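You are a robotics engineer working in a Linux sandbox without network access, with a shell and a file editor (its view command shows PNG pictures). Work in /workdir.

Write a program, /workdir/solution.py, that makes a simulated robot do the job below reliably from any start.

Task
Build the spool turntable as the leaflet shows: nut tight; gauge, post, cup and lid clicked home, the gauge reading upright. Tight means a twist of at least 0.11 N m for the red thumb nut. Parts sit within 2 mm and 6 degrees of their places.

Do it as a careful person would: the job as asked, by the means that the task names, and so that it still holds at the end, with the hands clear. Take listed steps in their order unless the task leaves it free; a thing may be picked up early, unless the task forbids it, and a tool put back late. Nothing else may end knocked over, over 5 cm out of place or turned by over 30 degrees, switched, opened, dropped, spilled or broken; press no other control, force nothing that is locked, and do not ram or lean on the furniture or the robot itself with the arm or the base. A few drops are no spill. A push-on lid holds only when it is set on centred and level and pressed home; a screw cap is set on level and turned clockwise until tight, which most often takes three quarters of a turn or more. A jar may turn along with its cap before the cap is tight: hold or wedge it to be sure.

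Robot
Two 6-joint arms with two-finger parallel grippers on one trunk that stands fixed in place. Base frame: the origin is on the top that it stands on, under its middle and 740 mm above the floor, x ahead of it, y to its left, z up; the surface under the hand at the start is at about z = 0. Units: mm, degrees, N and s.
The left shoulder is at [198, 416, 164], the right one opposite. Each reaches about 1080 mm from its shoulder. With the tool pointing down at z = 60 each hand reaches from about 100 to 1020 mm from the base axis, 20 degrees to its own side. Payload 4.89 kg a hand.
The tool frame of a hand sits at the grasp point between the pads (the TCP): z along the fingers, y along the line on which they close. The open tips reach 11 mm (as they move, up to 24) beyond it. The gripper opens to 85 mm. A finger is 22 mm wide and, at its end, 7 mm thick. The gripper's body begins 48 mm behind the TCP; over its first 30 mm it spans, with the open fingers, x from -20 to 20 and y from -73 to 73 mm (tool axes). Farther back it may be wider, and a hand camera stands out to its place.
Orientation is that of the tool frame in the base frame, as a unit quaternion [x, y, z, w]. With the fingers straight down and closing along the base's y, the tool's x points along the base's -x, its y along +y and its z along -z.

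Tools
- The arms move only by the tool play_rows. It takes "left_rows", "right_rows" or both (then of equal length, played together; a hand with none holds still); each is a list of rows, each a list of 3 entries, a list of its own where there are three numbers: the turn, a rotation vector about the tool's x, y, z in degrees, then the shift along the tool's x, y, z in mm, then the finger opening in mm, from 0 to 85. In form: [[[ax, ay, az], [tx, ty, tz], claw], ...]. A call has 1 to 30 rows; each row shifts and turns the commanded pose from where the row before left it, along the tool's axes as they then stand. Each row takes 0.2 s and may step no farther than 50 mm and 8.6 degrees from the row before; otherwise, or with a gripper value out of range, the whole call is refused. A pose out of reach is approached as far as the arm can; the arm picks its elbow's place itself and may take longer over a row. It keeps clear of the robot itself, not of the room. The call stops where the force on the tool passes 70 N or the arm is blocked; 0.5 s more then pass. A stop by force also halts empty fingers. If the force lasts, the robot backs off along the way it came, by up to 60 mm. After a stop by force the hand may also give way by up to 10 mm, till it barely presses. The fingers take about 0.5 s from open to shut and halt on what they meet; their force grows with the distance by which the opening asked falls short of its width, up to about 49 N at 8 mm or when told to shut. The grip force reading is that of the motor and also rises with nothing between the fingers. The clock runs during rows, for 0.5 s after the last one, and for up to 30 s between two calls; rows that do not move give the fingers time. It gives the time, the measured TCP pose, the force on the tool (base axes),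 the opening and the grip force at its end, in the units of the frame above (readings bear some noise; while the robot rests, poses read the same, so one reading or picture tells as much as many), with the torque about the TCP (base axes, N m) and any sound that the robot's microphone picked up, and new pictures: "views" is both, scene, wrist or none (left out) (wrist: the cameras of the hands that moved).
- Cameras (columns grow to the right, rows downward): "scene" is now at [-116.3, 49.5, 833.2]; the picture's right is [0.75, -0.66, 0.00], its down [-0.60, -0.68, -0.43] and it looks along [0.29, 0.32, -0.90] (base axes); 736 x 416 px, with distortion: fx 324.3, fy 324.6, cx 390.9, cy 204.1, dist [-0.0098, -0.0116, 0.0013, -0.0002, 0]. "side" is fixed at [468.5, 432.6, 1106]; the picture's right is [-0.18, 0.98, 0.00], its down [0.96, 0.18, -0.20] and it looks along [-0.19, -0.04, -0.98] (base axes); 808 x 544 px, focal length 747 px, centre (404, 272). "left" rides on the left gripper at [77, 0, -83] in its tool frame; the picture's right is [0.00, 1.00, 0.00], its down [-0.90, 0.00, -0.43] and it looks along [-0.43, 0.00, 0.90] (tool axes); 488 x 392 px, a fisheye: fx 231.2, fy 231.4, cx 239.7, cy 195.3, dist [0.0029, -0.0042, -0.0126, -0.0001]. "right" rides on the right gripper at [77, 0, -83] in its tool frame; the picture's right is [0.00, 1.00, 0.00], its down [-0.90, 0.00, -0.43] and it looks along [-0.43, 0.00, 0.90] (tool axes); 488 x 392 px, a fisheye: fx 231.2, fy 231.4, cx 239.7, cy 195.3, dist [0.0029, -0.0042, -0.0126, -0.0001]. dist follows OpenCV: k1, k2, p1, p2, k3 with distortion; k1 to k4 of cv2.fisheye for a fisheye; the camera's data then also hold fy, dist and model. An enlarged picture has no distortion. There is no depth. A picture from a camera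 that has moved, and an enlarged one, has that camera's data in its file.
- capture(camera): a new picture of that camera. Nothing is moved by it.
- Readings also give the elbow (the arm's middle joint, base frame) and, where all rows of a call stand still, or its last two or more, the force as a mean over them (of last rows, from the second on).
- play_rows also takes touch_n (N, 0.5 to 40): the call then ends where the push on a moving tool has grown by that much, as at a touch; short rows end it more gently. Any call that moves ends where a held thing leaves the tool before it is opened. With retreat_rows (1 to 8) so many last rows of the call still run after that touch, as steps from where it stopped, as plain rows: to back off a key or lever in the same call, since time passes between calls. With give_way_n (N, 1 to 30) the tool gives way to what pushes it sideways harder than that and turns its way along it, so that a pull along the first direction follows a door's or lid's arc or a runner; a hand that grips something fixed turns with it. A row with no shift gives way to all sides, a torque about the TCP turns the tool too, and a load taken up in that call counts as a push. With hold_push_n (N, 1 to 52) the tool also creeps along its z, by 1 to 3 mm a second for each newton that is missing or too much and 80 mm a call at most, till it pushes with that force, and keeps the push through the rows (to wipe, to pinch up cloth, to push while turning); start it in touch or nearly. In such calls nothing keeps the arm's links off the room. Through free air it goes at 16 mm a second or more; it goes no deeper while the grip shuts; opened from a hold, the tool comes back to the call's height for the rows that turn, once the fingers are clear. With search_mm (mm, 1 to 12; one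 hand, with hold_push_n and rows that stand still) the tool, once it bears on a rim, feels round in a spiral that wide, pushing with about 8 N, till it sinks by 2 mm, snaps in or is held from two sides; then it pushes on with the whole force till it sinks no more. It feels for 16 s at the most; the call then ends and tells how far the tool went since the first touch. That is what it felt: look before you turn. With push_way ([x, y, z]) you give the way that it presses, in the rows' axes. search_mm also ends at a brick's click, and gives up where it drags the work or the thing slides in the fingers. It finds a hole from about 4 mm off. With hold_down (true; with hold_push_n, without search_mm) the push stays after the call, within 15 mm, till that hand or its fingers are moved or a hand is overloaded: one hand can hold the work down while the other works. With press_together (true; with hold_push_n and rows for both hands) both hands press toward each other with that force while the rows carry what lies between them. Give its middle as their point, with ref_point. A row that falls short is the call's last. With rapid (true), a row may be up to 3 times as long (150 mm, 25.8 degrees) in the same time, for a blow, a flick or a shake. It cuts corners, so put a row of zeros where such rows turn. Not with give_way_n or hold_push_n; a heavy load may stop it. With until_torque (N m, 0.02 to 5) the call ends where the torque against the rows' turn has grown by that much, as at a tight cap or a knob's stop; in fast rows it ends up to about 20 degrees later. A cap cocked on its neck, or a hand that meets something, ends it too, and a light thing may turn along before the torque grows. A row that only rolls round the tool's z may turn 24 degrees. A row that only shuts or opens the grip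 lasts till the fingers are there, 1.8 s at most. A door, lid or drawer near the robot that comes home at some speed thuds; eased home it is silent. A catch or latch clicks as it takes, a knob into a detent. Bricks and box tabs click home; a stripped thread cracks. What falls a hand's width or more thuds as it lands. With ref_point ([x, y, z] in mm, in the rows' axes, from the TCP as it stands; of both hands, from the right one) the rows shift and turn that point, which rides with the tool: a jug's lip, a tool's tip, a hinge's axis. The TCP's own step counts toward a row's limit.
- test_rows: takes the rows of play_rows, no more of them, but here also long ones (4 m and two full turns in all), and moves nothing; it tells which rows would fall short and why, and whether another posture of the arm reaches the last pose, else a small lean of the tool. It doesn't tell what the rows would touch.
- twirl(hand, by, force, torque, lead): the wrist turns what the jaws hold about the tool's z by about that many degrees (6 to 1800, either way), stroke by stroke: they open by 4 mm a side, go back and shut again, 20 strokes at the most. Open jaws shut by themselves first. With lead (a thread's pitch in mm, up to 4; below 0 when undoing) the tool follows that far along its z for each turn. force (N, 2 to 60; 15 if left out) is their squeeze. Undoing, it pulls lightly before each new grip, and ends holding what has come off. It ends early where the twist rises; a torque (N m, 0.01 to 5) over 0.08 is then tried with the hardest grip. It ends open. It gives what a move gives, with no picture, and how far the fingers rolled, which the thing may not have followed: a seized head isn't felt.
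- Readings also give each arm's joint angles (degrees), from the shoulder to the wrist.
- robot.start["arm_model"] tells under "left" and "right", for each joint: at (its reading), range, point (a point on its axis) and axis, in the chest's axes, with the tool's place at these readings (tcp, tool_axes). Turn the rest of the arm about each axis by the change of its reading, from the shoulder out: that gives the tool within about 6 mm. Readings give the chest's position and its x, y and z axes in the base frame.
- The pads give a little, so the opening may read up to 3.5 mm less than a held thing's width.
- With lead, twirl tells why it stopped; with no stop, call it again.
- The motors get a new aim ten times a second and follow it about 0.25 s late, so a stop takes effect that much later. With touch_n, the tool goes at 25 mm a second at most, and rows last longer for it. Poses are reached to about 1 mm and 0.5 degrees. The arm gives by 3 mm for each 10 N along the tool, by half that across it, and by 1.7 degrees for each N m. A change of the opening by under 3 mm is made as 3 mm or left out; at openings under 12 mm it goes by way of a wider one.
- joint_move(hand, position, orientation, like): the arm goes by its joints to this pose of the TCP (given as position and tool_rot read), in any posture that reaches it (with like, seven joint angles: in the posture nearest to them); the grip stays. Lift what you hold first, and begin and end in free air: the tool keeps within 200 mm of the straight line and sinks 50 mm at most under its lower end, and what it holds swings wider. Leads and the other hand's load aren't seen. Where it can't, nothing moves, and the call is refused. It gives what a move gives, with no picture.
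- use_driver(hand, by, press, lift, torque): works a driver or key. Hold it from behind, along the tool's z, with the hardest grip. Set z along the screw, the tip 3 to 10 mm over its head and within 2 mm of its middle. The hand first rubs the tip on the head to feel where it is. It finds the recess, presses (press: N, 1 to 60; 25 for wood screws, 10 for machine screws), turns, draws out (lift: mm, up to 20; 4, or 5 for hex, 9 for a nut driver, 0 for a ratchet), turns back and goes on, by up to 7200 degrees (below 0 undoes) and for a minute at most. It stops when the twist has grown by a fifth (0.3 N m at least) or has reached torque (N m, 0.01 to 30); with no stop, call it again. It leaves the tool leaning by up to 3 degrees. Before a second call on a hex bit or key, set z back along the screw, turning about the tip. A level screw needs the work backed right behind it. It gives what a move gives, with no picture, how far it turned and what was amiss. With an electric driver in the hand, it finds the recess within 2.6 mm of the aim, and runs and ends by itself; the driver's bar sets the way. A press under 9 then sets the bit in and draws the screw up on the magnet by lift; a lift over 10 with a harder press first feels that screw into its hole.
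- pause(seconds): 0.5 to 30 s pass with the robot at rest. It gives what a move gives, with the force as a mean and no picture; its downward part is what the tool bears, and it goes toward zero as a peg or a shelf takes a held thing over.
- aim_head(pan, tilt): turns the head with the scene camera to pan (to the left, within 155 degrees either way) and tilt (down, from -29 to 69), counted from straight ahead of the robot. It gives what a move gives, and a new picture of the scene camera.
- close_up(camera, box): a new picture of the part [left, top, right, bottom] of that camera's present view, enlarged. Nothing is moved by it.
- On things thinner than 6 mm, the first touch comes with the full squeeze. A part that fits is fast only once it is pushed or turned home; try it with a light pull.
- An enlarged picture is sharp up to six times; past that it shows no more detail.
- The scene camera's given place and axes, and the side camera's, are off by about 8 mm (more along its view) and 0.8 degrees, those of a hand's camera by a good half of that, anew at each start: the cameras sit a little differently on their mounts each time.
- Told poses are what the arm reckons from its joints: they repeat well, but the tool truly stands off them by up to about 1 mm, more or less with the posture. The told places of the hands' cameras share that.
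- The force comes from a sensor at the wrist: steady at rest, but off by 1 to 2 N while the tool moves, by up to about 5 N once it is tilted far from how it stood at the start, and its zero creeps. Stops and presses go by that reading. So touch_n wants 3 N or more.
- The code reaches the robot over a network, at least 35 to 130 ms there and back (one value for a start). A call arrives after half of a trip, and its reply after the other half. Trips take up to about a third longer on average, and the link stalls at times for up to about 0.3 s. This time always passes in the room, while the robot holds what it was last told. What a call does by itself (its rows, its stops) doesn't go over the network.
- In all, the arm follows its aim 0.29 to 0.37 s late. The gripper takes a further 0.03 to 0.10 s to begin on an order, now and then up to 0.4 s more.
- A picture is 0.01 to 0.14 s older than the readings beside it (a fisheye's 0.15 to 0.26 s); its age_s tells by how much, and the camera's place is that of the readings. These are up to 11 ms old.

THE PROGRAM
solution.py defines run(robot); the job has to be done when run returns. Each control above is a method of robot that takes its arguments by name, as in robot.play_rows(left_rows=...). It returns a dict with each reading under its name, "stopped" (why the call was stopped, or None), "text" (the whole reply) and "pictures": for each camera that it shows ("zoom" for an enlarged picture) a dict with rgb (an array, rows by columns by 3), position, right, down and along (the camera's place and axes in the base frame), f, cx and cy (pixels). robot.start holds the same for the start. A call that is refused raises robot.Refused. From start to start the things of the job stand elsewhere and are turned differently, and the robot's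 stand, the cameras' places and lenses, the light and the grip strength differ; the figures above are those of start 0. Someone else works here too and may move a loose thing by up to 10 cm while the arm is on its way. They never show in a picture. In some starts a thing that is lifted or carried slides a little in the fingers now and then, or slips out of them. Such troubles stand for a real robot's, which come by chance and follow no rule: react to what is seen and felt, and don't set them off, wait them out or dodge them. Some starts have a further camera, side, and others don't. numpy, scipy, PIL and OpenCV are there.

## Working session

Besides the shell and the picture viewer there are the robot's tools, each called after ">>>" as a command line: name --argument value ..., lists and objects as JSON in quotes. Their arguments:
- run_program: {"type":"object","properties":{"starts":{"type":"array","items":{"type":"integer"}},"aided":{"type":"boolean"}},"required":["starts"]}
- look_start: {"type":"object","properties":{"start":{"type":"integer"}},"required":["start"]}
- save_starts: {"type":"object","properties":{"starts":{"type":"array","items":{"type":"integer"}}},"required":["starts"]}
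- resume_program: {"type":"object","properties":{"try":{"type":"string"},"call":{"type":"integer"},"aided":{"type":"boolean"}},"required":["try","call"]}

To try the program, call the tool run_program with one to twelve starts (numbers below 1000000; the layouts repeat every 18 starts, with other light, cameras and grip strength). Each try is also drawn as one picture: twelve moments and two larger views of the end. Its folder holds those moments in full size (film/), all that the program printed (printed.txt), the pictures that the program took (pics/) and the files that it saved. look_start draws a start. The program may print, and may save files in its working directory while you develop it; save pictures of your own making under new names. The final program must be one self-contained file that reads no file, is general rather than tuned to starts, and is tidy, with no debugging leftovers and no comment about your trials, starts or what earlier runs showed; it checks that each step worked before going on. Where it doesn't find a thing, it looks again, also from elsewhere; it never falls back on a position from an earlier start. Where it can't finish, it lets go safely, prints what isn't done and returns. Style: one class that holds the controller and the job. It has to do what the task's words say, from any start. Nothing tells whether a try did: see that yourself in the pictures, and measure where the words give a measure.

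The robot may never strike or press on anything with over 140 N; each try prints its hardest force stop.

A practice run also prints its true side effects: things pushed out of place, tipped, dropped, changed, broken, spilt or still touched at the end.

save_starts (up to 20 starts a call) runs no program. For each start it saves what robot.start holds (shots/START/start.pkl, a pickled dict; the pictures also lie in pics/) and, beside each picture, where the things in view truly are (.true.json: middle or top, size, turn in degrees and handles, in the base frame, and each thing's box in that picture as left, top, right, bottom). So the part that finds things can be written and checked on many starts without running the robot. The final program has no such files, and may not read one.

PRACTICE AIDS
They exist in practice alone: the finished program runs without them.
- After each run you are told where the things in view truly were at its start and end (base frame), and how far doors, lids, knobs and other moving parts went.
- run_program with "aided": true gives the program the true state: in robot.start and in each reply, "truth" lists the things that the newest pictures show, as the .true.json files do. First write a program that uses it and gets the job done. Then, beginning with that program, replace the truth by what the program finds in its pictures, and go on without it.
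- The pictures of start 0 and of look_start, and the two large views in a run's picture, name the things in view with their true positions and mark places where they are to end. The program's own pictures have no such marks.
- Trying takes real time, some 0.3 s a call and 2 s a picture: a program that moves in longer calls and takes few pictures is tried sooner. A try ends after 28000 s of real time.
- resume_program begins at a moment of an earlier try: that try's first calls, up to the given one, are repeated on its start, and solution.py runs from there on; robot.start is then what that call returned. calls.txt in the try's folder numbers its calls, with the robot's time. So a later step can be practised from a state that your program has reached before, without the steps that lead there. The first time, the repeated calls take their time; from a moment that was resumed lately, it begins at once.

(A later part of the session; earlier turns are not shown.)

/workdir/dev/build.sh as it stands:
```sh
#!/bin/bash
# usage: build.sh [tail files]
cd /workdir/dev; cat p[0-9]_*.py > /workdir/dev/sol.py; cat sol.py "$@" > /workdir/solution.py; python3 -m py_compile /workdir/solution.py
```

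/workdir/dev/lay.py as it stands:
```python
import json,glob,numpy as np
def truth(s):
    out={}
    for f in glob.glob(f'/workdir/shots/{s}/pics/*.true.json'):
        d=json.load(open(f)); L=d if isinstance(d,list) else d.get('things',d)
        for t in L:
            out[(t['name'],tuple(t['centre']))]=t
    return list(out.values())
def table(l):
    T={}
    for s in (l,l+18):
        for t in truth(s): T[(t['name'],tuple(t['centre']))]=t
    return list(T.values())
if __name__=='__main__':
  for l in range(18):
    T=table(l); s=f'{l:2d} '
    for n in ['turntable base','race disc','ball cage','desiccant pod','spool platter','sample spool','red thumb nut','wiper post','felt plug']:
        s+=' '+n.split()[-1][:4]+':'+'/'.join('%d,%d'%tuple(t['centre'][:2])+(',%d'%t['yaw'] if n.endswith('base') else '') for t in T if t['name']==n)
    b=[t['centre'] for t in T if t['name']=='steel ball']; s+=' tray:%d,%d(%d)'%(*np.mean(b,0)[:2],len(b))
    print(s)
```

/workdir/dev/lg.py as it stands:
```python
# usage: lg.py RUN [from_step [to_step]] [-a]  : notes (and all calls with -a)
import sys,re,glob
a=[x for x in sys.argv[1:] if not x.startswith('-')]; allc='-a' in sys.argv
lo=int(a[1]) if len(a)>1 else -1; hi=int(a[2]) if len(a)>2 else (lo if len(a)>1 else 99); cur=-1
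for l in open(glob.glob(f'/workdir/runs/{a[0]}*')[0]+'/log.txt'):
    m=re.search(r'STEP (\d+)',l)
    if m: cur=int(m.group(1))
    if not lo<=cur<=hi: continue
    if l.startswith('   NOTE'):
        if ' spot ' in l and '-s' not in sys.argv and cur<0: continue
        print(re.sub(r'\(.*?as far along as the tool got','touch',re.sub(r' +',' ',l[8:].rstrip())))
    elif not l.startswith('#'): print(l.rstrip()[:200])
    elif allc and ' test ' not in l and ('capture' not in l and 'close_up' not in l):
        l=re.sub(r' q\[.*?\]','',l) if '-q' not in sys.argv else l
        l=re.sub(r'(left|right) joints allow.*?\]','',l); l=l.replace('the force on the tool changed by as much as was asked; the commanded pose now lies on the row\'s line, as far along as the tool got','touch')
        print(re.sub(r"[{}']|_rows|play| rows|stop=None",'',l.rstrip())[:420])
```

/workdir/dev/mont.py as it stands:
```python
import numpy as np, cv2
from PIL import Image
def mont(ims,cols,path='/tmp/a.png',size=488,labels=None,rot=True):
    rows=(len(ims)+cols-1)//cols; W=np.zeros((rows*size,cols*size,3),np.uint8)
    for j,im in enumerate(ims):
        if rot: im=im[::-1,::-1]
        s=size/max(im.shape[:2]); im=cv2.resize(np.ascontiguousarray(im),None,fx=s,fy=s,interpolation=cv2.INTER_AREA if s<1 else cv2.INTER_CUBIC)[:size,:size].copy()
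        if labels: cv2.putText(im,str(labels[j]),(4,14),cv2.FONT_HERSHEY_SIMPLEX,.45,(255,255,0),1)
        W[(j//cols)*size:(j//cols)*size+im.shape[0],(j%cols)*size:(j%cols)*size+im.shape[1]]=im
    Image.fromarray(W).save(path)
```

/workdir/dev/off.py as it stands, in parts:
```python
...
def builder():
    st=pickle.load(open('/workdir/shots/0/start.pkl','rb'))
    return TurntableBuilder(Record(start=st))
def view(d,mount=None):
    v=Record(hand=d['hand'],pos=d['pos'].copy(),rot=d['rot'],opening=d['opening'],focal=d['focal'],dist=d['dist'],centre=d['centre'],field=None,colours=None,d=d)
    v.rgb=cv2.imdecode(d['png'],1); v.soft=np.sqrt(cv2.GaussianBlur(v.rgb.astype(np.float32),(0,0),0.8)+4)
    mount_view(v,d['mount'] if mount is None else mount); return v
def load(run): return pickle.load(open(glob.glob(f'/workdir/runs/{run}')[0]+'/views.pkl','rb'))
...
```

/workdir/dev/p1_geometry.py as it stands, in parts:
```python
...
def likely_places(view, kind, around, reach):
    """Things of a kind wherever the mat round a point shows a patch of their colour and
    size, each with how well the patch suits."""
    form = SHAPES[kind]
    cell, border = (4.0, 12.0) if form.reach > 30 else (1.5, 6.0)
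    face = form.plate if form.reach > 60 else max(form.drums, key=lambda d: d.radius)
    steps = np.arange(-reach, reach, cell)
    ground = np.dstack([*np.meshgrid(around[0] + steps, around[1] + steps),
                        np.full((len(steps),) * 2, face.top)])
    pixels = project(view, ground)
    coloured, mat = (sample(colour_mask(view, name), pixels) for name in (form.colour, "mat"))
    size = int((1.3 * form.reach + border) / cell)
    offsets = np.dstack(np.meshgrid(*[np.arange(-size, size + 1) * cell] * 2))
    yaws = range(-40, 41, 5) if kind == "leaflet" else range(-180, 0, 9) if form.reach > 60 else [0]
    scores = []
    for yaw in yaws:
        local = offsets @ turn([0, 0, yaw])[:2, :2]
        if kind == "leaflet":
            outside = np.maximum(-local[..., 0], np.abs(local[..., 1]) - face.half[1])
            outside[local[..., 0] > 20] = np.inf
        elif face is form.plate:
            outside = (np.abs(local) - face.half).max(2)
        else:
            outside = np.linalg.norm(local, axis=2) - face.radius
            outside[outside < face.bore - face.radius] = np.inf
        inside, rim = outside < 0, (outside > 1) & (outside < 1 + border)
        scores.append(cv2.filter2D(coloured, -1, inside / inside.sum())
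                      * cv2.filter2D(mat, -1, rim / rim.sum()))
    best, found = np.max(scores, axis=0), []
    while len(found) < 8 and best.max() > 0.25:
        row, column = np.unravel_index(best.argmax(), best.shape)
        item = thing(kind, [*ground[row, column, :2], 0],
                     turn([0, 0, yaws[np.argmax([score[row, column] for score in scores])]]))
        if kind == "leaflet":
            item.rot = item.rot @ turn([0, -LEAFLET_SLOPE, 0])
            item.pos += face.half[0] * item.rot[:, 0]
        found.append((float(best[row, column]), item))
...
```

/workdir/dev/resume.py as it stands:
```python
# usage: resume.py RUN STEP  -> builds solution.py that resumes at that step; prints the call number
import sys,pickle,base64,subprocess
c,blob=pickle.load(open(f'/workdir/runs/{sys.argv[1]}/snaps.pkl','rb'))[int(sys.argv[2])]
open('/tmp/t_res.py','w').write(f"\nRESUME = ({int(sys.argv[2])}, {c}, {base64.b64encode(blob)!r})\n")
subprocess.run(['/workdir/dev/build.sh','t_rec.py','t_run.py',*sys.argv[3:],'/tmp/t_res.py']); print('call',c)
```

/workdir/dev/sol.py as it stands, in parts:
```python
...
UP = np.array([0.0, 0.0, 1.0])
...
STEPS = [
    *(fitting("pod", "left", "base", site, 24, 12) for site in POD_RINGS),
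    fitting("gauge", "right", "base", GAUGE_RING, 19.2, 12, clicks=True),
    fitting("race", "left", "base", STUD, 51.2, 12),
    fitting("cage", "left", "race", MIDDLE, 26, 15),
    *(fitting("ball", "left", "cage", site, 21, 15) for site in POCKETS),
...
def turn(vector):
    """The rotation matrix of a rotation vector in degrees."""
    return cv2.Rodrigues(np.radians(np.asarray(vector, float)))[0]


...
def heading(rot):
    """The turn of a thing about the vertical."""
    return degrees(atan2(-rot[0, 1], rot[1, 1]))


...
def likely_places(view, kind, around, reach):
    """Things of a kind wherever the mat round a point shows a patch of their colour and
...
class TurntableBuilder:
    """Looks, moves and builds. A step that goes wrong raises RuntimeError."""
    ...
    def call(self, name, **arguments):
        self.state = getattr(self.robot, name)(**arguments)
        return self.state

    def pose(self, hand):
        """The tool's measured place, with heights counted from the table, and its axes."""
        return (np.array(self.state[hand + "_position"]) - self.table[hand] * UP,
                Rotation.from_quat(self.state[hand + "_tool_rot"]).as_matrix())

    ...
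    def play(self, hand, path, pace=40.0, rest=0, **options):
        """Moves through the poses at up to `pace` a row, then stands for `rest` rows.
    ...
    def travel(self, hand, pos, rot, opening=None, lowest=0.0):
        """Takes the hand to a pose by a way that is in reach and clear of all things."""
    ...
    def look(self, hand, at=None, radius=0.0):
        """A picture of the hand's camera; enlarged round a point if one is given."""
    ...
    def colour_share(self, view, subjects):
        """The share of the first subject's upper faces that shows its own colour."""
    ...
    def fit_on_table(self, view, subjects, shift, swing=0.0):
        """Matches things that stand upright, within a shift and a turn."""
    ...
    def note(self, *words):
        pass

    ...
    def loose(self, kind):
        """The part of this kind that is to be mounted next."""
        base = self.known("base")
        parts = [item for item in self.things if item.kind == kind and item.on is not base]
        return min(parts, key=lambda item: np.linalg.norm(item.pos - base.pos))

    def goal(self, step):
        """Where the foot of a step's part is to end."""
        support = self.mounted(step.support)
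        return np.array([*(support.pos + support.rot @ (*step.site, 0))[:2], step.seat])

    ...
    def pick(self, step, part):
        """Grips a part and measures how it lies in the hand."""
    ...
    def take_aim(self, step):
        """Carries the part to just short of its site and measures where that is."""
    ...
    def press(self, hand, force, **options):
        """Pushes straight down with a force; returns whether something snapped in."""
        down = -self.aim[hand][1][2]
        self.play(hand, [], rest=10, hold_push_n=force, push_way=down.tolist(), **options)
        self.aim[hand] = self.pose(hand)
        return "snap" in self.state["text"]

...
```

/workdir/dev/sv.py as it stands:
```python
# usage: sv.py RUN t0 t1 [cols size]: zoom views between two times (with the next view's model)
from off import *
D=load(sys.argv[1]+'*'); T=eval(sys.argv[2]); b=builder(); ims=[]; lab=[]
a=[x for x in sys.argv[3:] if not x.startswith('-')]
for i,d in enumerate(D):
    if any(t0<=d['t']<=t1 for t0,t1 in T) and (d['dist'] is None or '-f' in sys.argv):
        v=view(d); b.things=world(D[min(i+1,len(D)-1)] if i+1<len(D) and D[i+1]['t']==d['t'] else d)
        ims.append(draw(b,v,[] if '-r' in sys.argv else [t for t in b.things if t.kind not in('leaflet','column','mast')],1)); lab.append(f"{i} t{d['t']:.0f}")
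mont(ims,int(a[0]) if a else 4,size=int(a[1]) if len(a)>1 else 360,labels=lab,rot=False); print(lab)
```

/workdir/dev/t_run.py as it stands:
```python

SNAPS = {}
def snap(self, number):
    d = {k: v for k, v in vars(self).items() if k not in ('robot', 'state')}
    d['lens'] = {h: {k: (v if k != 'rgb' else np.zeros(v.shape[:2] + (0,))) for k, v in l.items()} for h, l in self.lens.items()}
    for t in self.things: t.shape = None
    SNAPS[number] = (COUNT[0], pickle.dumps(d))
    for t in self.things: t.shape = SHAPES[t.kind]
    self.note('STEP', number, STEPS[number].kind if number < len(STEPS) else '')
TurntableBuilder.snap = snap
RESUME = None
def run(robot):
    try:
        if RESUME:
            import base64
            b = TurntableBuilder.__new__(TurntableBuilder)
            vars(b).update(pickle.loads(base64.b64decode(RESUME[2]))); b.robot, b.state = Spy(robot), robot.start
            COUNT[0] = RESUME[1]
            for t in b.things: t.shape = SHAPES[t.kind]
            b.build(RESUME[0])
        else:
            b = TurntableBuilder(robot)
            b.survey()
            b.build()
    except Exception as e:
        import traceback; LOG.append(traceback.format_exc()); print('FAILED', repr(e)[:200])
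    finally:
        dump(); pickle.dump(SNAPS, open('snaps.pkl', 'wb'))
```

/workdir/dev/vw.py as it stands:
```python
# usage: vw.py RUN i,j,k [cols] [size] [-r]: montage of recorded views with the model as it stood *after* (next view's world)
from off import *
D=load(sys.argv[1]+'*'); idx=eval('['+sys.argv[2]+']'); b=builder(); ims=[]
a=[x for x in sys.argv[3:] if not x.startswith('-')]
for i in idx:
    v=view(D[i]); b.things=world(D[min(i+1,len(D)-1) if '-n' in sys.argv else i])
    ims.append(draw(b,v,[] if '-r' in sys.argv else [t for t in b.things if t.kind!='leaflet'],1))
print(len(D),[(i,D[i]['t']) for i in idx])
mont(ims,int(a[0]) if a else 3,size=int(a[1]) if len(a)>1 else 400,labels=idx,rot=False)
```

View /tmp/a.png

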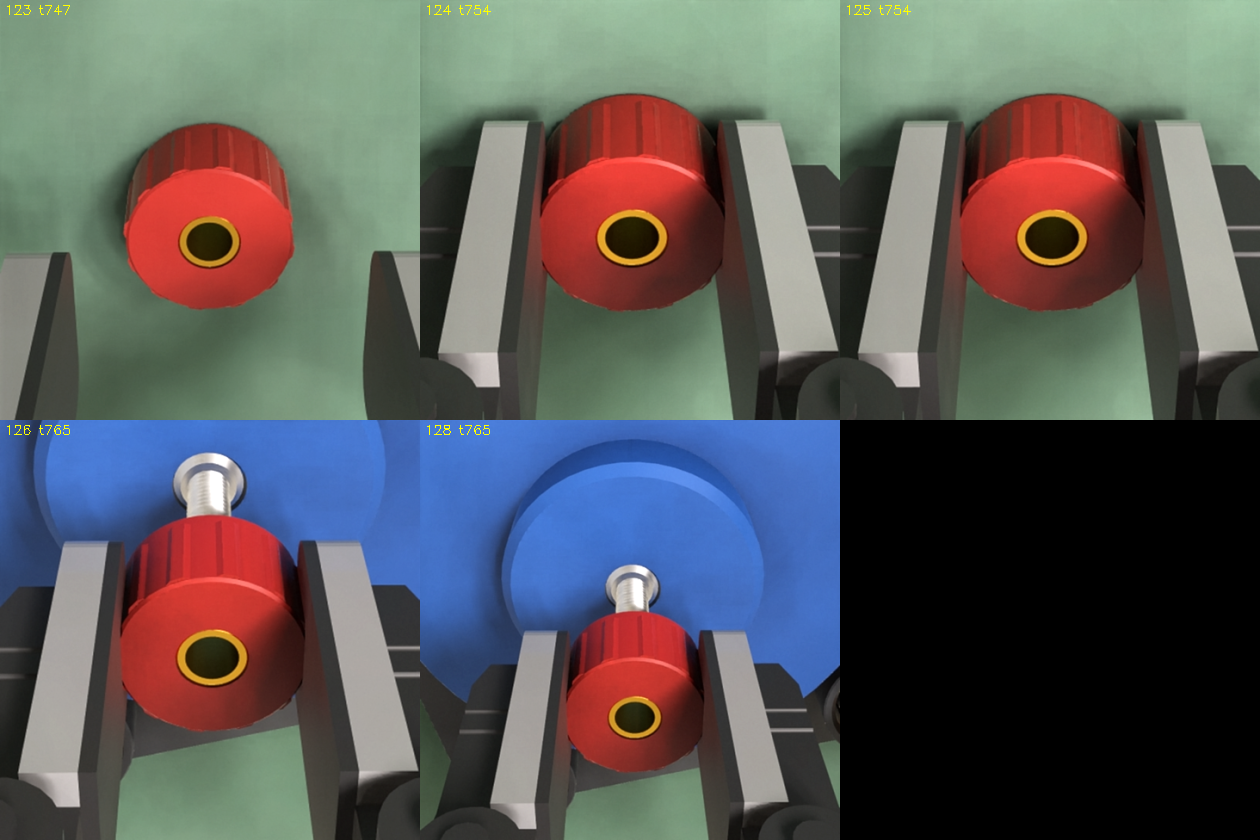

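```bash
cd /workdir/dev; cat > t_nut.py <<'EOF'

def build(self, first=0):
    step = STEPS[12]; hand = 'right'
    self.pick(step, self.loose('nut'))
    pos, rot = self.take_aim(step)
    def rep(tag):
        self.note(tag, self.pose(hand)[0] - pos, np.array(self.state[hand + "_ft_force"]), np.array(self.state[hand + "_wrist_torque"]), self.state[hand + "_width"], self.state[hand + "_joint angles"][-1])
    def pic():
        self.look(hand, self.goal(step) + 12 * UP, 26)
    hover = pos + (step.hover - step.seat) * UP
    self.travel(hand, hover, rot)
    # wind the wrist back
    self.play(hand, [(hover, rot @ turn([0, 0, -75])), (hover, rot @ turn([0, 0, -150]))], rest=3); rep('wound'); pic()
    rot = self.aim[hand][1]
    self.play(hand, [(pos + 14 * UP, rot)], pace=4, rest=3); rep('near'); pic()
    self.play(hand, [(pos - UP, rot)], pace=1.5, rest=2, touch_n=4); rep('touch'); pic()
    self.press(hand, 6); rep('press'); pic()
    for k in range(4):
        self.call('play_rows', right_rows=[[[0, 0, 12.5], [0, 0, 0], 0]] * 6, hold_push_n=6, until_torque=0.15)
        self.aim[hand] = self.pose(hand); rep('turned'); pic()
    here, rot = self.aim[hand]
    self.play(hand, [(here + 4 * UP, rot)], pace=1, rest=2, touch_n=4); rep('pull'); pic()
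    self.play(hand, [(here, rot)], pace=1, rest=2); rep('back')
    for k in range(8):
        self.call("twirl", hand=hand, by=720, force=30, torque=0.18, lead=1.0)
        self.aim[hand] = self.pose(hand); rep('twirl'); pic()
        if self.state['stopped']: break
TurntableBuilder.build = build
EOF
python3 resume.py 021_start11 12 t_nut.py
```

```text
call 426
```

>>> resume_program --try "021_start11" --call 426

```text
start 11: the program ran to its end; ended at 939 s after 44 calls; force stops 0; side effects: none; picture: runs/022_start11/film.png
truly, at the start (base frame, mm): turntable base middle [251.0, 424.0, 31.0], turned -96.0 degrees; race disc middle [88.0, 546.0, 7.0], turned -103.0 degrees; ball cage middle [170.0, 781.0, 7.0], turned -44.0 degrees; spool platter middle [90.0, 280.0, 10.0], turned -85.0 degrees; sample spool middle [376.0, 106.0, 22.0], turned -82.0 degrees; steel ball middle [284.0, 699.0, 13.0], turned -89.0 degrees; steel ball middle [285.0, 653.0, 13.0], turned -89.0 degrees; steel ball middle [285.0, 607.0, 13.0], turned -89.0 degrees; steel ball middle [330.0, 699.0, 13.0], turned -89.0 degrees; steel ball middle [331.0, 653.0, 13.0], turned -89.0 degrees; steel ball middle [331.0, 607.0, 13.0], turned -89.0 degrees; felt plug middle [274.0, 207.0, 9.0], turned -117.0 degrees; desiccant pod middle [197.0, 664.0, 20.0], turned -101.0 degrees; desiccant pod middle [279.0, 785.0, 20.0], turned -105.0 degrees; red thumb nut middle [159.0, 106.0, 7.0], turned -89.0 degrees; wiper post middle [296.0, 272.0, 24.0], turned -107.0 degrees
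truly, at the end (base frame, mm): turntable base middle [247.0, 397.0, 31.0], turned -97.0 degrees; race disc middle [250.0, 422.0, 19.0], turned -125.0 degrees; ball cage middle [250.0, 422.0, 22.0], turned -157.0 degrees; spool platter middle [250.0, 422.0, 40.0], turned -107.0 degrees; sample spool middle [376.0, 106.0, 22.0], turned -82.0 degrees; steel ball middle [222.0, 443.0, 23.0], turned 172.0 degrees; steel ball middle [285.0, 436.0, 23.0], turned -135.0 degrees; steel ball middle [246.0, 385.0, 23.0], turned 152.0 degrees; steel ball middle [218.0, 407.0, 23.0], turned -127.0 degrees; steel ball middle [256.0, 459.0, 23.0], turned -87.0 degrees; steel ball middle [280.0, 399.0, 23.0], turned -165.0 degrees; felt plug middle [274.0, 207.0, 9.0], turned -117.0 degrees; desiccant pod middle [208.0, 493.0, 32.0], turned 178.0 degrees; desiccant pod middle [307.0, 481.0, 32.0], turned -127.0 degrees; red thumb nut middle [250.0, 422.0, 58.0], turned 69.0 degrees; wiper post middle [296.0, 272.0, 24.0], turned -107.0 degrees
```

```bash
cd /workdir/dev; python3 lg.py 022_start11 -a | cut -c1-330 | tail -52; python3 sv.py 022_start11 "[(770,1000)]" 5 280 -r
```

```text
#426 738s plan nut (60, 0) 4.06
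#428 744.6  right: 30, claw 34.0 -> [154.5, 106.2, 51.8] F[-0.3, 0.5, 1.5] T[-0.06, -0.07, 0.01] w34.0 g0.0 
#429 745.5  right: 1, claw 34.0 -> [154.5, 106.2, 51.9] F[-0.7, 0.6, 1.0] T[-0.09, -0.13, 0.01] w34.0 g0.1 
#430 747.1  right: 4, claw 34.0 -> [156.5, 104.5, 52.9] F[0.3, 0.1, 0.1] T[-0.03, 0.01, 0.0] w34.0 g0.0 
#431 747s sight nut 0.76 [1.39 0.73 0. ] -0.0
#432 748.9  right: 4, claw 34.0 -> [158.4, 105.6, 46.7] F[0.1, 0.1, 0.4] T[-0.03, -0.01, -0.01] w34.0 g0.1 
#433 751.4  right: 8, claw 34.0, touch_n: 6 -> [158.3, 105.4, 26.6] F[-0.1, 0.5, 0.6] T[-0.08, -0.03, -0.01] w34.0 g0.1 
#434 752.9  right: 3, claw 0.0 -> [158.2, 105.4, 26.7] F[-0.4, 0.8, 1.1] T[-0.11, -0.06, 0.0] w21.9 g38.8 
#435 754.1  right: 2, claw 0.0 -> [158.2, 105.4, 26.7] F[-0.5, 0.6, 0.7] T[-0.07, -0.08, 0.0] w21.9 g38.9 
#435 754s grip nut 21.9 [-0.5 0.6 0.7] [ 0.18 -0.5 -0.09]
#436 754s sight nut 0.59 [ 0.18 -0.34 0. ] -0.0
#436 754s held [-0.08 0.19 26.51]
#437 754s in hand 0.67 [-1.61 0.02 1.79] [ 0.57 -0.33 0. ]
#439 762.1  right: 30, claw 0.0 -> [250.0, 422.1, 99.1] F[0.3, 0.0, 0.2] T[-0.02, 0.02, 0.0] w21.9 g38.9 
#440 763.7  right: 4, claw 0.0 -> [250.1, 422.0, 99.2] F[0.2, 0.1, 0.3] T[-0.02, -0.01, -0.02] w21.9 g38.3 
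#441 764s in hand 0.66 [-2. 0.04 2.09] [ 0.99 -0.58 0. ]
#442 764s base 0.6 [-0.12 -0.01 0. ] [246.41 397.72 0. ] -97.17
#443 764s support 0.63 [-0.24 0.42 -0. ]
#445 766.7  right: 7, claw 0.0 -> [250.1, 422.0, 99.2] F[-0.1, -0.2, 0.5] T[0.02, -0.03, -0.01] w21.9 g38.6 
#446 772.1  right: 23, claw 0.0 -> [249.7, 422.3, 98.6] F[0.2, 0.2, 0.4] T[-0.03, 0.02, 0.0] w21.9 g38.6 
#446 772s wound [ 0.43 -0.45 21.7 ] [0.2 0.2 0.4] [-0.03 0.02 0. ] 21.9 -148.8
#448 774.0  right: 5, claw 0.0 -> [249.9, 422.1, 90.5] F[0.2, 0.6, 1.0] T[-0.08, 0.02, 0.0] w21.9 g38.3 
#448 774s near [ 0.63 -0.65 13.6 ] [0.2 0.6 1. ] [-0.08 0.02 0. ] 21.9 -148.8
#450 776.4  right: 13, claw 0.0, touch_n: 4 -> [250.2, 422.4, 83.8] F[-0.1, -0.3, 1.4] T[0.08, 0.02, 0.03] w21.9 g38.9 stop=stopped in row 8 (right hand): touch  | stopped in row 8 (right hand): touch
#450 776s touch [ 0.93 -0.35 6.9 ] [-0.1 -0.3 1.4] [0.08 0.02 0.03] 21.9 -148.9
#452 779.3  right: 10, claw 0.0, hold_push_n: 6, push_way: [-0.006941372622409744, -0.004457450066351356, 0.9999659736636156] -> [250.2, 422.4, 83.8] F[-0.8, -2.1, 6.6] T[0.02, 0.01, 0.03] w21.9 g39.2 
#452 779s press [ 0.93 -0.35 6.9 ] [-0.8 -2.1 6.6] [0.02 0.01 0.03] 21.9 -148.9
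#454 781.5  right: 6, claw 0.0, hold_push_n: 6, until_torque: 0.15 -> [250.1, 421.8, 83.9] F[-0.4, -1.2, 4.7] T[-0.08, -0.01, 0.02] w21.9 g39.3 
#454 782s turned [ 0.83 -0.95 7. ] [-0.4 -1.2 4.7] [-0.08 -0.01 0.02] 21.9 -73.8
#456 783.5  right: 6, claw 0.0, hold_push_n: 6, until_torque: 0.15 -> [249.6, 421.5, 83.5] F[-1.6, -3.9, 5.4] T[-0.11, 0.15, 0.01] w21.9 g38.9 
#456 784s turned [ 0.33 -1.25 6.6 ] [-1.6 -3.9 5.4] [-0.11 0.15 0.01] 21.9 0.9
#458 785.6  right: 6, claw 0.0, hold_push_n: 6, until_torque: 0.15 -> [249.4, 422.2, 83.3] F[-3.3, -1.1, 4.5] T[-0.18, 0.1, 0.02] w21.9 g38.9 
#458 786s turned [ 0.13 -0.55 6.4 ] [-3.3 -1.1 4.5] [-0.18 0.1 0.02] 21.9 75.9
#460 787.8  right: 6, claw 0.0, hold_push_n: 6, until_torque: 0.15 -> [249.9, 422.6, 83.0] F[0.2, -1.0, 6.6] T[-0.11, 0.3, 0.02] w21.9 g38.5 
#460 788s turned [ 0.63 -0.15 6.1 ] [ 0.2 -1. 6.6] [-0.11 0.3 0.02] 21.9 151.0
#462 790.1  right: 7, claw 0.0, touch_n: 4 -> [249.9, 422.5, 83.0] F[1.2, 1.0, -2.2] T[-0.04, 0.31, -0.04] w21.9 g39.4 
#462 790s pull [ 0.63 -0.25 6.1 ] [ 1.2 1. -2.2] [-0.04 0.31 -0.04] 21.9 151.1
#464 792.4  right: 7, claw 0.0 -> [249.9, 422.4, 83.0] F[0.6, -0.1, 3.7] T[-0.11, 0.29, -0.04] w21.9 g39.1 
#464 792s back [ 0.63 -0.35 6.1 ] [ 0.6 -0.1 3.7] [-0.11 0.29 -0.04] 21.9 151.1
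#465 843.1 twirl hand: right, by: 720, force: 30, torque: 0.18, lead: 1.0 -> [249.8, 421.5, 81.8] F[0.1, 0.3, 0.4] T[-0.05, 0.01, 0.0] w32.5 g0.0  fingers rolled: 720.0 | strokes: 5
#465 843s twirl [ 0.53 -1.25 4.9 ] [0.1 0.3 0.4] [-0.05 0.01 0. ] 32.5 151.6
#467 893.3 twirl hand: right, by: 720, force: 30, torque: 0.18, lead: 1.0 -> [249.9, 421.6, 79.4] F[-0.4, 0.0, 0.4] T[-0.01, -0.06, -0.02] w32.5 g0.1  fingers rolled: 720.0 | strokes: 5
#467 893s twirl [ 0.63 -1.15 2.5 ] [-0.4 0. 0.4] [-0.01 -0.06 -0.02] 32.5 151.5
#469 939.1 twirl hand: right, by: 720, force: 30, torque: 0.18, lead: 1.0 -> [249.3, 422.0, 77.8] F[-0.6, 0.3, 0.2] T[-0.05, -0.09, -0.01] w32.5 g0.2 stop=the twist at the wrist rose to the torque asked for fingers rolled: 413.0 | strokes: 5 | stopped: the twist at the wrist rose to the torque asked for
#469 939s twirl [ 0.03 -0.75 0.9 ] [-0.6 0.3 0.2] [-0.05 -0.09 -0.01] 32.5 -15.6
['6 t772', '7 t774', '8 t776', '9 t779', '10 t782', '11 t784', '12 t786', '13 t788', '14 t790', '15 t843', '16 t893', '17 t939']
```

View /tmp/a.png

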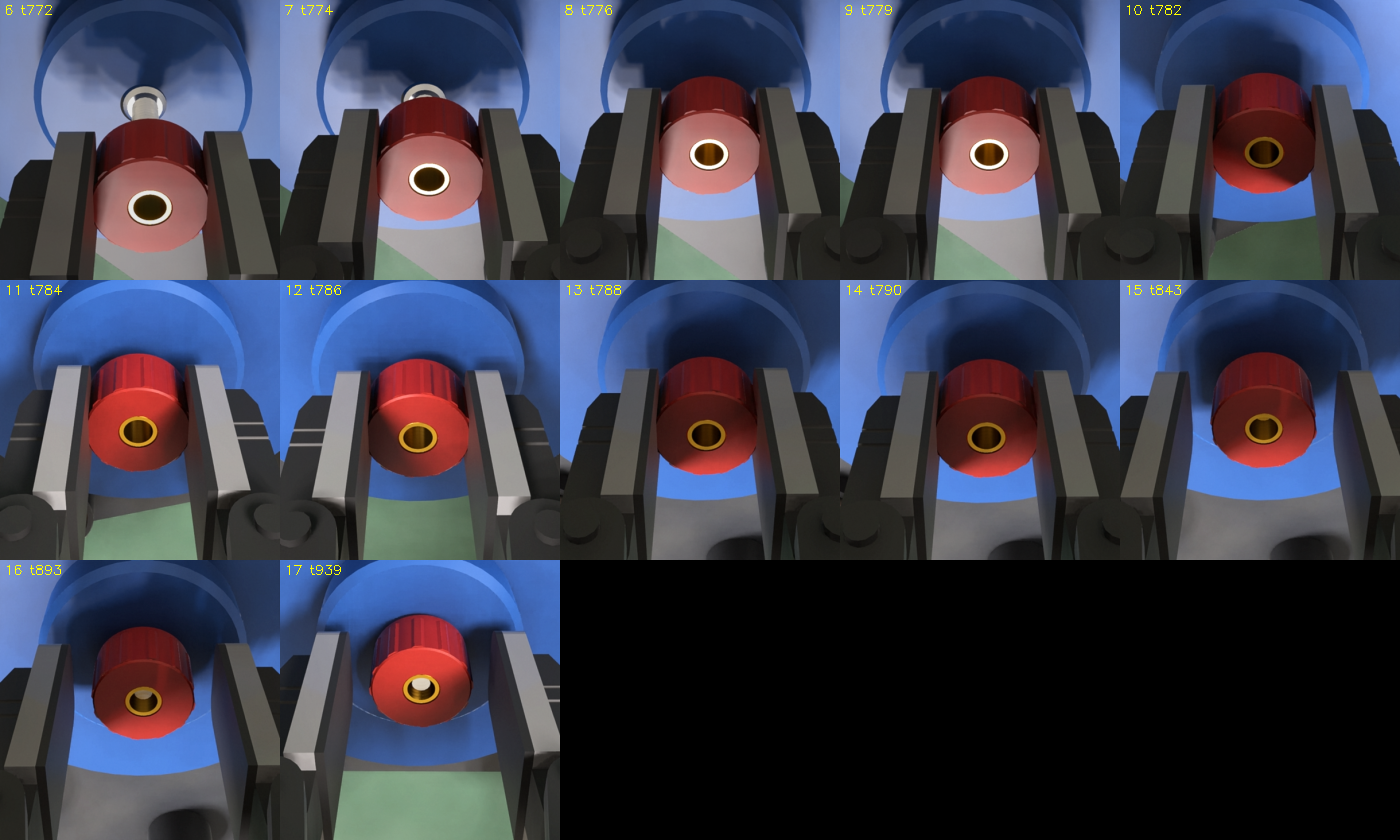

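```bash
cd /workdir/dev
python3 vw.py 021_start11 0,1,2,9,10,11 3 460 -r; python3 lg.py 021_start11 -1 -s | head -50; python3 lay.py
```

```text
148 [(0, 12.9), (1, 19.3), (2, 27.4), (9, 81.4), (10, 89.4), (11, 97.9)]
#13 27s spot leaflet 0.6 [705.46 178. 131.12]
#13 27s spot gauge 0.8 [231.26 51.41 0. ]
#17 37s calibrate 0.87 [234.93 54.91 6.16] -31.22
#20 41s calibrate 0.88 [233.31 56. 0.15] -31.24
#24 47s calibrate 0.89 [233.66 54.6 -0.96] -31.28
#27 50s calibrate 0.87 [234.17 56.13 -1. ] -31.04
#30 55s calibrate 0.84 [234.94 55.51 0. ] -31.11
#33 59s calibrate 0.84 [234.98 55.6 -0.07] -31.62
#33 59s mount [ 0.28 -1.01 7.58 -0.31 0.26 0.39 3.6 4.09 0.19 -31.63 -0.58] [0.05 0.02 0.05 0.06 0.06 0.05]
#50 98s spot leaflet 0.51 [458.52 702.56 131.12]
#50 98s spot cage 0.61 [172.8 780.33 0. ]
#54 107s calibrate 0.92 [171.85 783.37 -0.49] 16.67
#57 111s calibrate 0.93 [171.37 783.17 -2.15] 16.57
#60 116s calibrate 0.88 [170.21 781.73 -0.34] 16.68
#63 120s calibrate 0.86 [169.83 780.01 0.18] 16.79
#66 124s calibrate 0.84 [168.86 780.44 0.43] 15.79
#69 128s calibrate 0.89 [169.63 780.54 0.28] 16.38
#69 128s mount [ 3.62 1.68 -0.14 -0.08 -0.14 0.36 -3.13 0.14 0.14 16.29 -0.26] [0.09 0.09 0.1 0.15 0.06 0.06]
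#69 128s spot leaflet 0.51 [458.52 702.56 131.12]
#69 128s spot base 0.5 [251.6 422.3 0. ]
#69 128s spot tray 0.46 [308.15 652.03 0. ]
#69 128s spot spool 0.64 [375.4 105.43 0. ]
#69 128s spot platter 0.74 [ 89.4 277.27 0. ]
#69 128s spot race 0.75 [ 88.86 545.61 0. ]
#69 128s spot cage 0.6 [169.64 779.61 0. ]
#69 128s spot gauge 0.82 [234.61 55.19 0. ]
#69 128s spot pod 0.77 [278.85 783.79 0. ]
#69 128s spot pod 0.7 [197.37 663.25 0. ]
#69 128s spot cup 0.73 [219.56 228.56 0. ]
#69 128s spot lid 0.8 [ 96.9 130.76 0. ]
#69 128s spot felt 0.73 [274.19 205.84 0. ]
#69 128s spot nut 0.56 [156.63 105.17 0. ]
#69 128s spot post 0.63 [296.09 271.22 0. ]
#69 128s STEP 0 pod
#73 143s base 0.12 [ -9.19 -13.1 0. ] [242.41 409.21 0. ] -101.54
#76 149s spot base 0.46 [227.84 403.4 0. ]
#80 157s base 0.47 [-1.05 0.61 0. ] [226.79 404.01 0. ] -93.87
#80 157s plan pod (90, -30) 8.42
#84 166s sight pod 0.8 [-0.14 0.34 0. ] -0.0
#88 173s grip pod 25.2 [-0.8 0. 2.6] [ 0.27 -0.14 0.66]
#89 173s sight pod 0.74 [ 0.12 -0.05 0. ] -0.0
#89 173s held [-17.22 -0.04 43.02]
#90 173s in hand 0.75 [-0.45 -0. 0.33] [ 0.29 -0. -0. ]
#93 180s in hand 0.68 [-0.04 0.11 -0.21] [ 0.43 -0. -0. ]
#94 180s base 0.5 [0.37 2.01 0. ] [227.16 406.02 0. ] -93.69
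#95 180s support 0.44 [-0.47 -1.6 -0.28]
#97 184s over [ 0.17 -0.92 20.6 ]
#98 187s lowered None [ 0.07 -0.62 0. ] [ 0.8 -0.7 2.8]
#101 191s base 0.55 [-0.74 0.02 0. ] [227.27 404.58 0. ] -94.21
#102 191s placed 0.72 [-0.14 -0.69 0.06]
 0  base:312,419,-98 disc:270,618 cage:221,767 pod:310,719/458,822 plat:191,222 spoo:484,95 nut:280,80 post:379,221 plug:382,150 tray:406,662(6)
 1  base:258,436,-102 disc:188,628 cage:173,758 pod:281,774/454,779 plat:143,231 spoo:463,147 nut:73,134 post:305,271 plug:357,237 tray:303,664(6)
 2  base:252,443,-81 disc:100,644 cage:149,802 pod:222,686/262,836 plat:60,285 spoo:420,126 nut:160,149 post:216,247 plug:342,293 tray:308,667(6)
 3  base:298,423,-91 disc:241,625 cage:169,762 pod:276,811/581,754 plat:189,225 spoo:523,111 nut:163,118 post:360,247 plug:476,223 tray:415,650(6)
 4  base:210,419,-92 disc:72,627 cage:123,778 pod:240,707/411,717 plat:188,217 spoo:403,112 nut:9,235 post:296,268 plug:294,166 tray:323,667(6)
 5  base:306,430,-98 disc:188,629 cage:281,787 pod:333,692/526,749 plat:289,229 spoo:490,94 nut:128,221 post:478,303 plug:470,208 tray:425,649(6)
 6  base:312,441,-80/311,441,-80 disc:294,643 cage:203,775/202,775 pod:333,808/457,825/332,809/456,825 plat:229,238 spoo:499,82 nut:329,258 post:370,263 plug:447,232/446,232 tray:421,672(10)
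 7  base:283,423,-92 disc:81,553 cage:131,770 pod:243,779/426,739 plat:98,248 spoo:433,120 nut:108,125 post:257,223 plug:391,313 tray:339,655(6)
 8  base:309,429,-110 disc:255,624 cage:194,764 pod:309,804/397,816 plat:285,223 spoo:467,117 nut:165,238 post:456,323 plug:532,230 tray:399,672(6)
 9  base:272,415,-94 disc:114,621 cage:105,785 pod:302,801/233,825 plat:66,285 spoo:424,142 nut:140,164 post:275,240 plug:250,166 tray:316,646(6)
10  base:303,426,-97 disc:211,620/210,620 cage:213,780/213,781 pod:409,821/506,718/408,822 plat:266,234 spoo:471,110 nut:152,129 post:414,341/413,341 plug:367,271 tray:412,657(9)
11  base:251,424,-96 disc:88,546 cage:170,781 pod:197,664/279,785 plat:90,280 spoo:376,106 nut:159,106 post:296,272 plug:274,207 tray:307,653(6)
12  base:249,432,-69 disc:156,640 cage:145,778/146,778 pod:258,818/386,763 plat:97,222 spoo:367,108/367,107 nut:86,120 post:234,273/234,272 plug:265,197 tray:294,682(8)
13  base:366,432,-96 disc:245,628 cage:221,777 pod:372,777/546,712 plat:175,286 spoo:531,105 nut:375,191 post:405,230 plug:393,282 tray:404,663(6)
14  base:242,417,-90 disc:85,593 cage:129,770 pod:250,814/220,694 plat:80,228 spoo:363,102 nut:191,81 post:226,243 plug:223,165 tray:315,651(6)
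15  base:295,429,-103 disc:218,659/218,660 cage:245,808 pod:390,802/456,817 plat:287,227 spoo:430,108 nut:161,268 post:434,370 plug:424,200 tray:407,654(8)
16  base:243,418,-82 disc:66,595 cage:88,755 pod:288,798/467,688 plat:183,224 spoo:419,111 nut:3,174 post:316,259 plug:302,189 tray:324,653(6)
17  base:311,438,-102 disc:275,630 cage:139,654 pod:273,727/326,839/327,839 plat:291,222/292,222 spoo:520,126 nut:229,131 post:432,365 plug:466,257 tray:400,678(7)
```

View /tmp/a.png

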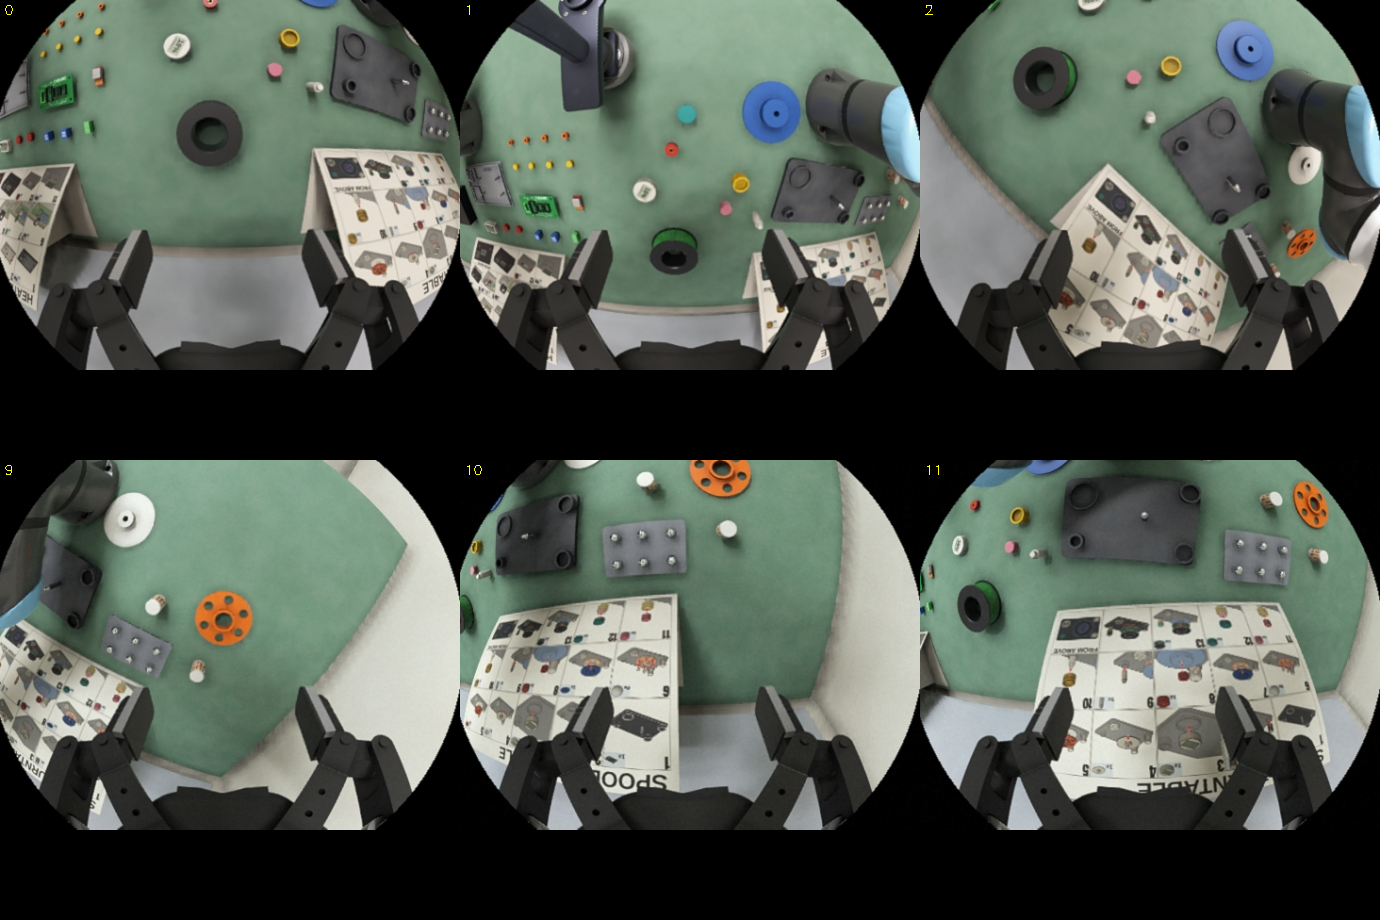

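```bash
cd /workdir/dev; cat > lf.py <<'EOF'
from off import *
for run in ['021_start11','021_start7','021_start9','020_start4','018_start3','016_start10','016_start16','016_start17']:
    D=load(run); V=[view(d) for d in D if d['dist'] is not None and abs(d['pos'][2]-285)<5][:6]
    b=builder(); print(run,len(V))
    for i,v in enumerate(V):
        for s,p in likely_places(v,'leaflet',(560,450),260)[:2]:
            q=p.pos.copy(); sc=b.fit_on_table(v,[p],12,7)
            print('   ',i,'%.2f'%s,q[:2],'%.2f %.2f'%(sc,b.colour_share(v,[p])),p.pos[:2],'%.0f'%heading(p.rot))
EOF
python3 lf.py 2>&1 | head -70
```

```text
021_start11 6
    0 0.89 [457.72 690.  ] 0.47 0.89 [456.53 670.05] 3
    0 0.70 [465.72 434.  ] 0.52 0.95 [466.92 448.35] 3
    1 0.85 [461.72 690.  ] 0.28 0.58 [457.91 670.17] 3
    1 0.61 [701.72 254.  ] 0.00 0.00 [701.72 254.  ] -0
    2 0.78 [461.72 694.  ] 0.67 1.00 [457.84 705.38] 3
    2 0.70 [469.72 438.  ] 0.52 0.84 [470.88 448.79] 3
    3 0.89 [465.72 690.  ] 0.38 0.79 [464.74 676.4 ] 3
    3 0.62 [477.45 440.08] 0.58 0.95 [477.36 445.14] 3
    4 0.86 [465.72 686.  ] 0.37 0.59 [462.33 671.76] 3
    4 0.75 [473.45 436.08] 0.39 0.89 [474.56 443.29] 3
    5 0.88 [461.72 698.  ] 0.23 0.70 [458.54 687.  ] 3
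    5 0.73 [469.45 448.08] 0.43 0.86 [471.71 442.7 ] 3
021_start7 3
    0 0.96 [493.72 458.  ] 0.80 0.97 [493.1  458.37] -0
    0 0.66 [489.72 190.  ] 0.32 0.57 [491.42 206.88] -1
    1 0.77 [489.72 650.  ] 0.23 0.40 [489.65 649.81] -0
    1 0.62 [489.72 390.  ] 0.46 0.00 [489.83 396.84] 0
    2 0.96 [497.72 458.  ] 0.88 0.98 [497.54 459.82] -0
    2 0.65 [497.72 198.  ] 0.23 0.66 [497.21 207.79] -0
021_start9 6
    0 0.95 [477.72 490.  ] 0.78 0.97 [477.91 492.69] 1
    0 0.53 [477.72 190.  ] 0.17 0.50 [483.94 197.02] 2
    1 0.90 [473.72 682.  ] 0.25 0.59 [474.54 681.25] 1
    1 0.59 [477.72 426.  ] 0.49 0.80 [478.86 437.05] 1
    2 0.95 [481.72 490.  ] 0.79 0.95 [482.38 491.55] 1
    2 0.52 [481.72 190.  ] 0.14 0.50 [482.88 194.37] -0
    3 0.87 [473.72 514.  ] 0.80 0.98 [475.51 518.67] 1
    3 0.43 [541.41 266.81] 0.34 0.91 [539.47 259.94] 37
    4 0.92 [477.72 634.  ] 0.36 0.74 [478.35 625.96] 1
    4 0.70 [481.72 378.  ] 0.39 0.79 [481.09 380.72] 1
    5 0.92 [477.72 606.  ] 0.46 0.77 [479.43 590.13] 1
    5 0.63 [481.72 350.  ] 0.29 0.71 [482.46 359.33] 1
020_start4 6
    0 0.89 [477.72 426.  ] 0.78 0.97 [478.78 423.03] -2
    0 0.61 [481.72 686.  ] 0.21 0.72 [475.46 669.42] 5
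    1 0.69 [473.72 426.  ] 0.84 1.00 [476.15 423.59] -2
    1 0.58 [481.72 694.  ] 0.11 0.60 [473.38 687.29] 6
    2 0.87 [477.72 426.  ] 0.91 0.98 [480.97 425.83] -2
    2 0.63 [485.72 706.  ] 0.65 0.00 [490.14 704.6 ] -2
    3 0.75 [481.72 454.  ] 0.67 0.94 [484.28 461.6 ] -2
    3 0.44 [481.72 190.  ] 0.18 0.86 [475.4 204.1] -2
    4 0.87 [473.72 210.  ] 0.29 0.88 [473.82 208.03] -2
    4 0.77 [481.72 466.  ] 0.51 0.98 [481.85 450.35] -2
    5 0.86 [477.72 410.  ] 0.89 0.98 [481.12 427.52] -2
    5 0.65 [485.72 698.  ] 0.15 0.50 [496.74 705.98] -4
018_start3 6
    0 0.85 [561.72 494.  ] 0.69 0.98 [566.28 508.5 ] -2
    0 0.67 [801.72 242.  ] 0.00 0.00 [801.72 242.  ] -0
    1 0.64 [573.72 662.  ] 0.00 0.00 [573.72 662.  ] -0
    1 0.54 [805.72 270.  ] 0.00 0.00 [805.72 270.  ] -0
    2 0.87 [569.72 702.  ] 0.00 0.00 [569.72 702.  ] -0
    2 0.80 [565.72 446.  ] 0.58 1.00 [565.39 459.43] -2
    3 0.80 [569.72 454.  ] 0.89 1.00 [572.   472.96] -2
    3 0.61 [565.72 198.  ] 0.28 0.97 [557.19 217.99] -5
    4 0.86 [565.72 446.  ] 0.48 0.97 [573.93 448.14] 3
    4 0.84 [569.72 702.  ] 0.28 0.48 [574.48 709.04] -2
    5 0.87 [565.72 470.  ] 0.90 0.98 [566.45 480.01] -2
    5 0.51 [561.72 190.  ] 0.17 0.46 [554.41 184.43] -3
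016_start10 0
016_start16 0
016_start17 0
```

```bash
cd /workdir/dev; python3 - <<'EOF'
s=open('p1_geometry.py').read()
s=s.replace("""    steps = np.arange(-reach, reach, cell)
    ground""","""    steps = np.arange(-reach - form.reach, reach + form.reach, cell)
    ground""")
s=s.replace("""            outside[local[..., 0] > 20] = np.inf
""","""            outside[(local[..., 0] > 20) | (np.abs(local[..., 1]) < face.half[1] - 50)] = np.inf
""")
s=s.replace("""        scores.append(cv2.filter2D(coloured, -1, inside / inside.sum())
                      * cv2.filter2D(mat, -1, rim / rim.sum()))
""","""        scores.append(np.prod([cv2.filter2D(image, -1, mask / mask.sum(), borderType=cv2.BORDER_CONSTANT)
                               for image, mask in ((coloured, inside), (mat, rim))], axis=0))
""")
open('p1_geometry.py','w').write(s)
EOF
./build.sh; sed -i "s/(560,450),260)\[:2\]/(480,450),130)[:1]/; s/,'016_start10','016_start16','016_start17'//" lf.py; time python3 lf.py 2>&1 | head -70
```

```text
021_start11 6
    0 0.86 [280.14 516.76] 0.32 0.39 [276.23 522.45] -15
    1 0.79 [284.14 512.76] 0.07 0.62 [292.55 499.52] -13
    2 0.82 [284.14 512.76] 0.47 0.17 [265.36 532.23] -23
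    3 0.75 [407.98 512.26] 0.05 0.79 [413.56 522.17] 17
    4 0.78 [292.14 500.76] 0.14 0.59 [300.51 512.21] -13
    5 0.82 [288.14 504.76] 0.11 0.50 [281.84 494.25] -21
021_start7 3
    0 0.89 [490.52 458.8 ] 0.80 0.97 [493.1  458.38] -0
    1 0.88 [490.52 454.8 ] 0.82 0.00 [489.72 456.48] 0
    2 0.90 [494.52 458.8 ] 0.88 0.98 [497.53 459.84] -0
021_start9 6
    0 0.84 [478.52 490.8 ] 0.78 0.97 [477.91 492.82] 1
    1 0.74 [304.14 500.76] 0.09 0.56 [315.17 502.07] -10
    2 0.88 [482.52 490.8 ] 0.79 0.95 [482.38 491.55] 1
    3 0.70 [490.25 468.88] 0.63 0.94 [476.28 458.72] 1
    4 0.92 [478.52 498.8 ] 0.81 0.99 [479.94 500.56] 1
    5 0.86 [478.52 498.8 ] 0.69 0.96 [480.61 501.88] 1
020_start4 6
    0 0.80 [474.52 574.8 ] 0.33 0.75 [483.82 589.62] -2
    1 0.79 [418.31 434.95] 0.18 0.43 [427.28 436.35] -24
    2 0.79 [406.31 434.64] 0.15 0.50 [404.63 427.43] 11
    3 0.74 [419.98 476.26] 0.12 0.79 [431.73 482.17] 29
    4 0.76 [482.52 370.8 ] 0.51 0.95 [479.27 370.46] -2
    5 0.73 [474.52 554.8 ] 0.30 0.75 [485.12 549.11] -2
018_start3 6
    0 0.75 [351.98 537.34] 0.40 0.00 [334.3  555.45] -33
    1 0.76 [502.31 498.64] 0.09 0.62 [488.55 498.15] 16
    2 0.76 [302.25 520.72] 0.23 0.85 [288.71 513.18] -1
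    3 0.77 [502.31 466.64] 0.16 0.85 [516.41 471.33] 23
    4 0.77 [502.31 446.64] 0.25 0.63 [491.1  439.47] 26
    5 0.77 [498.31 474.64] 0.10 0.62 [496.06 489.89] 25
real	0m5.841s
user	0m8.104s
sys	0m0.192s
```

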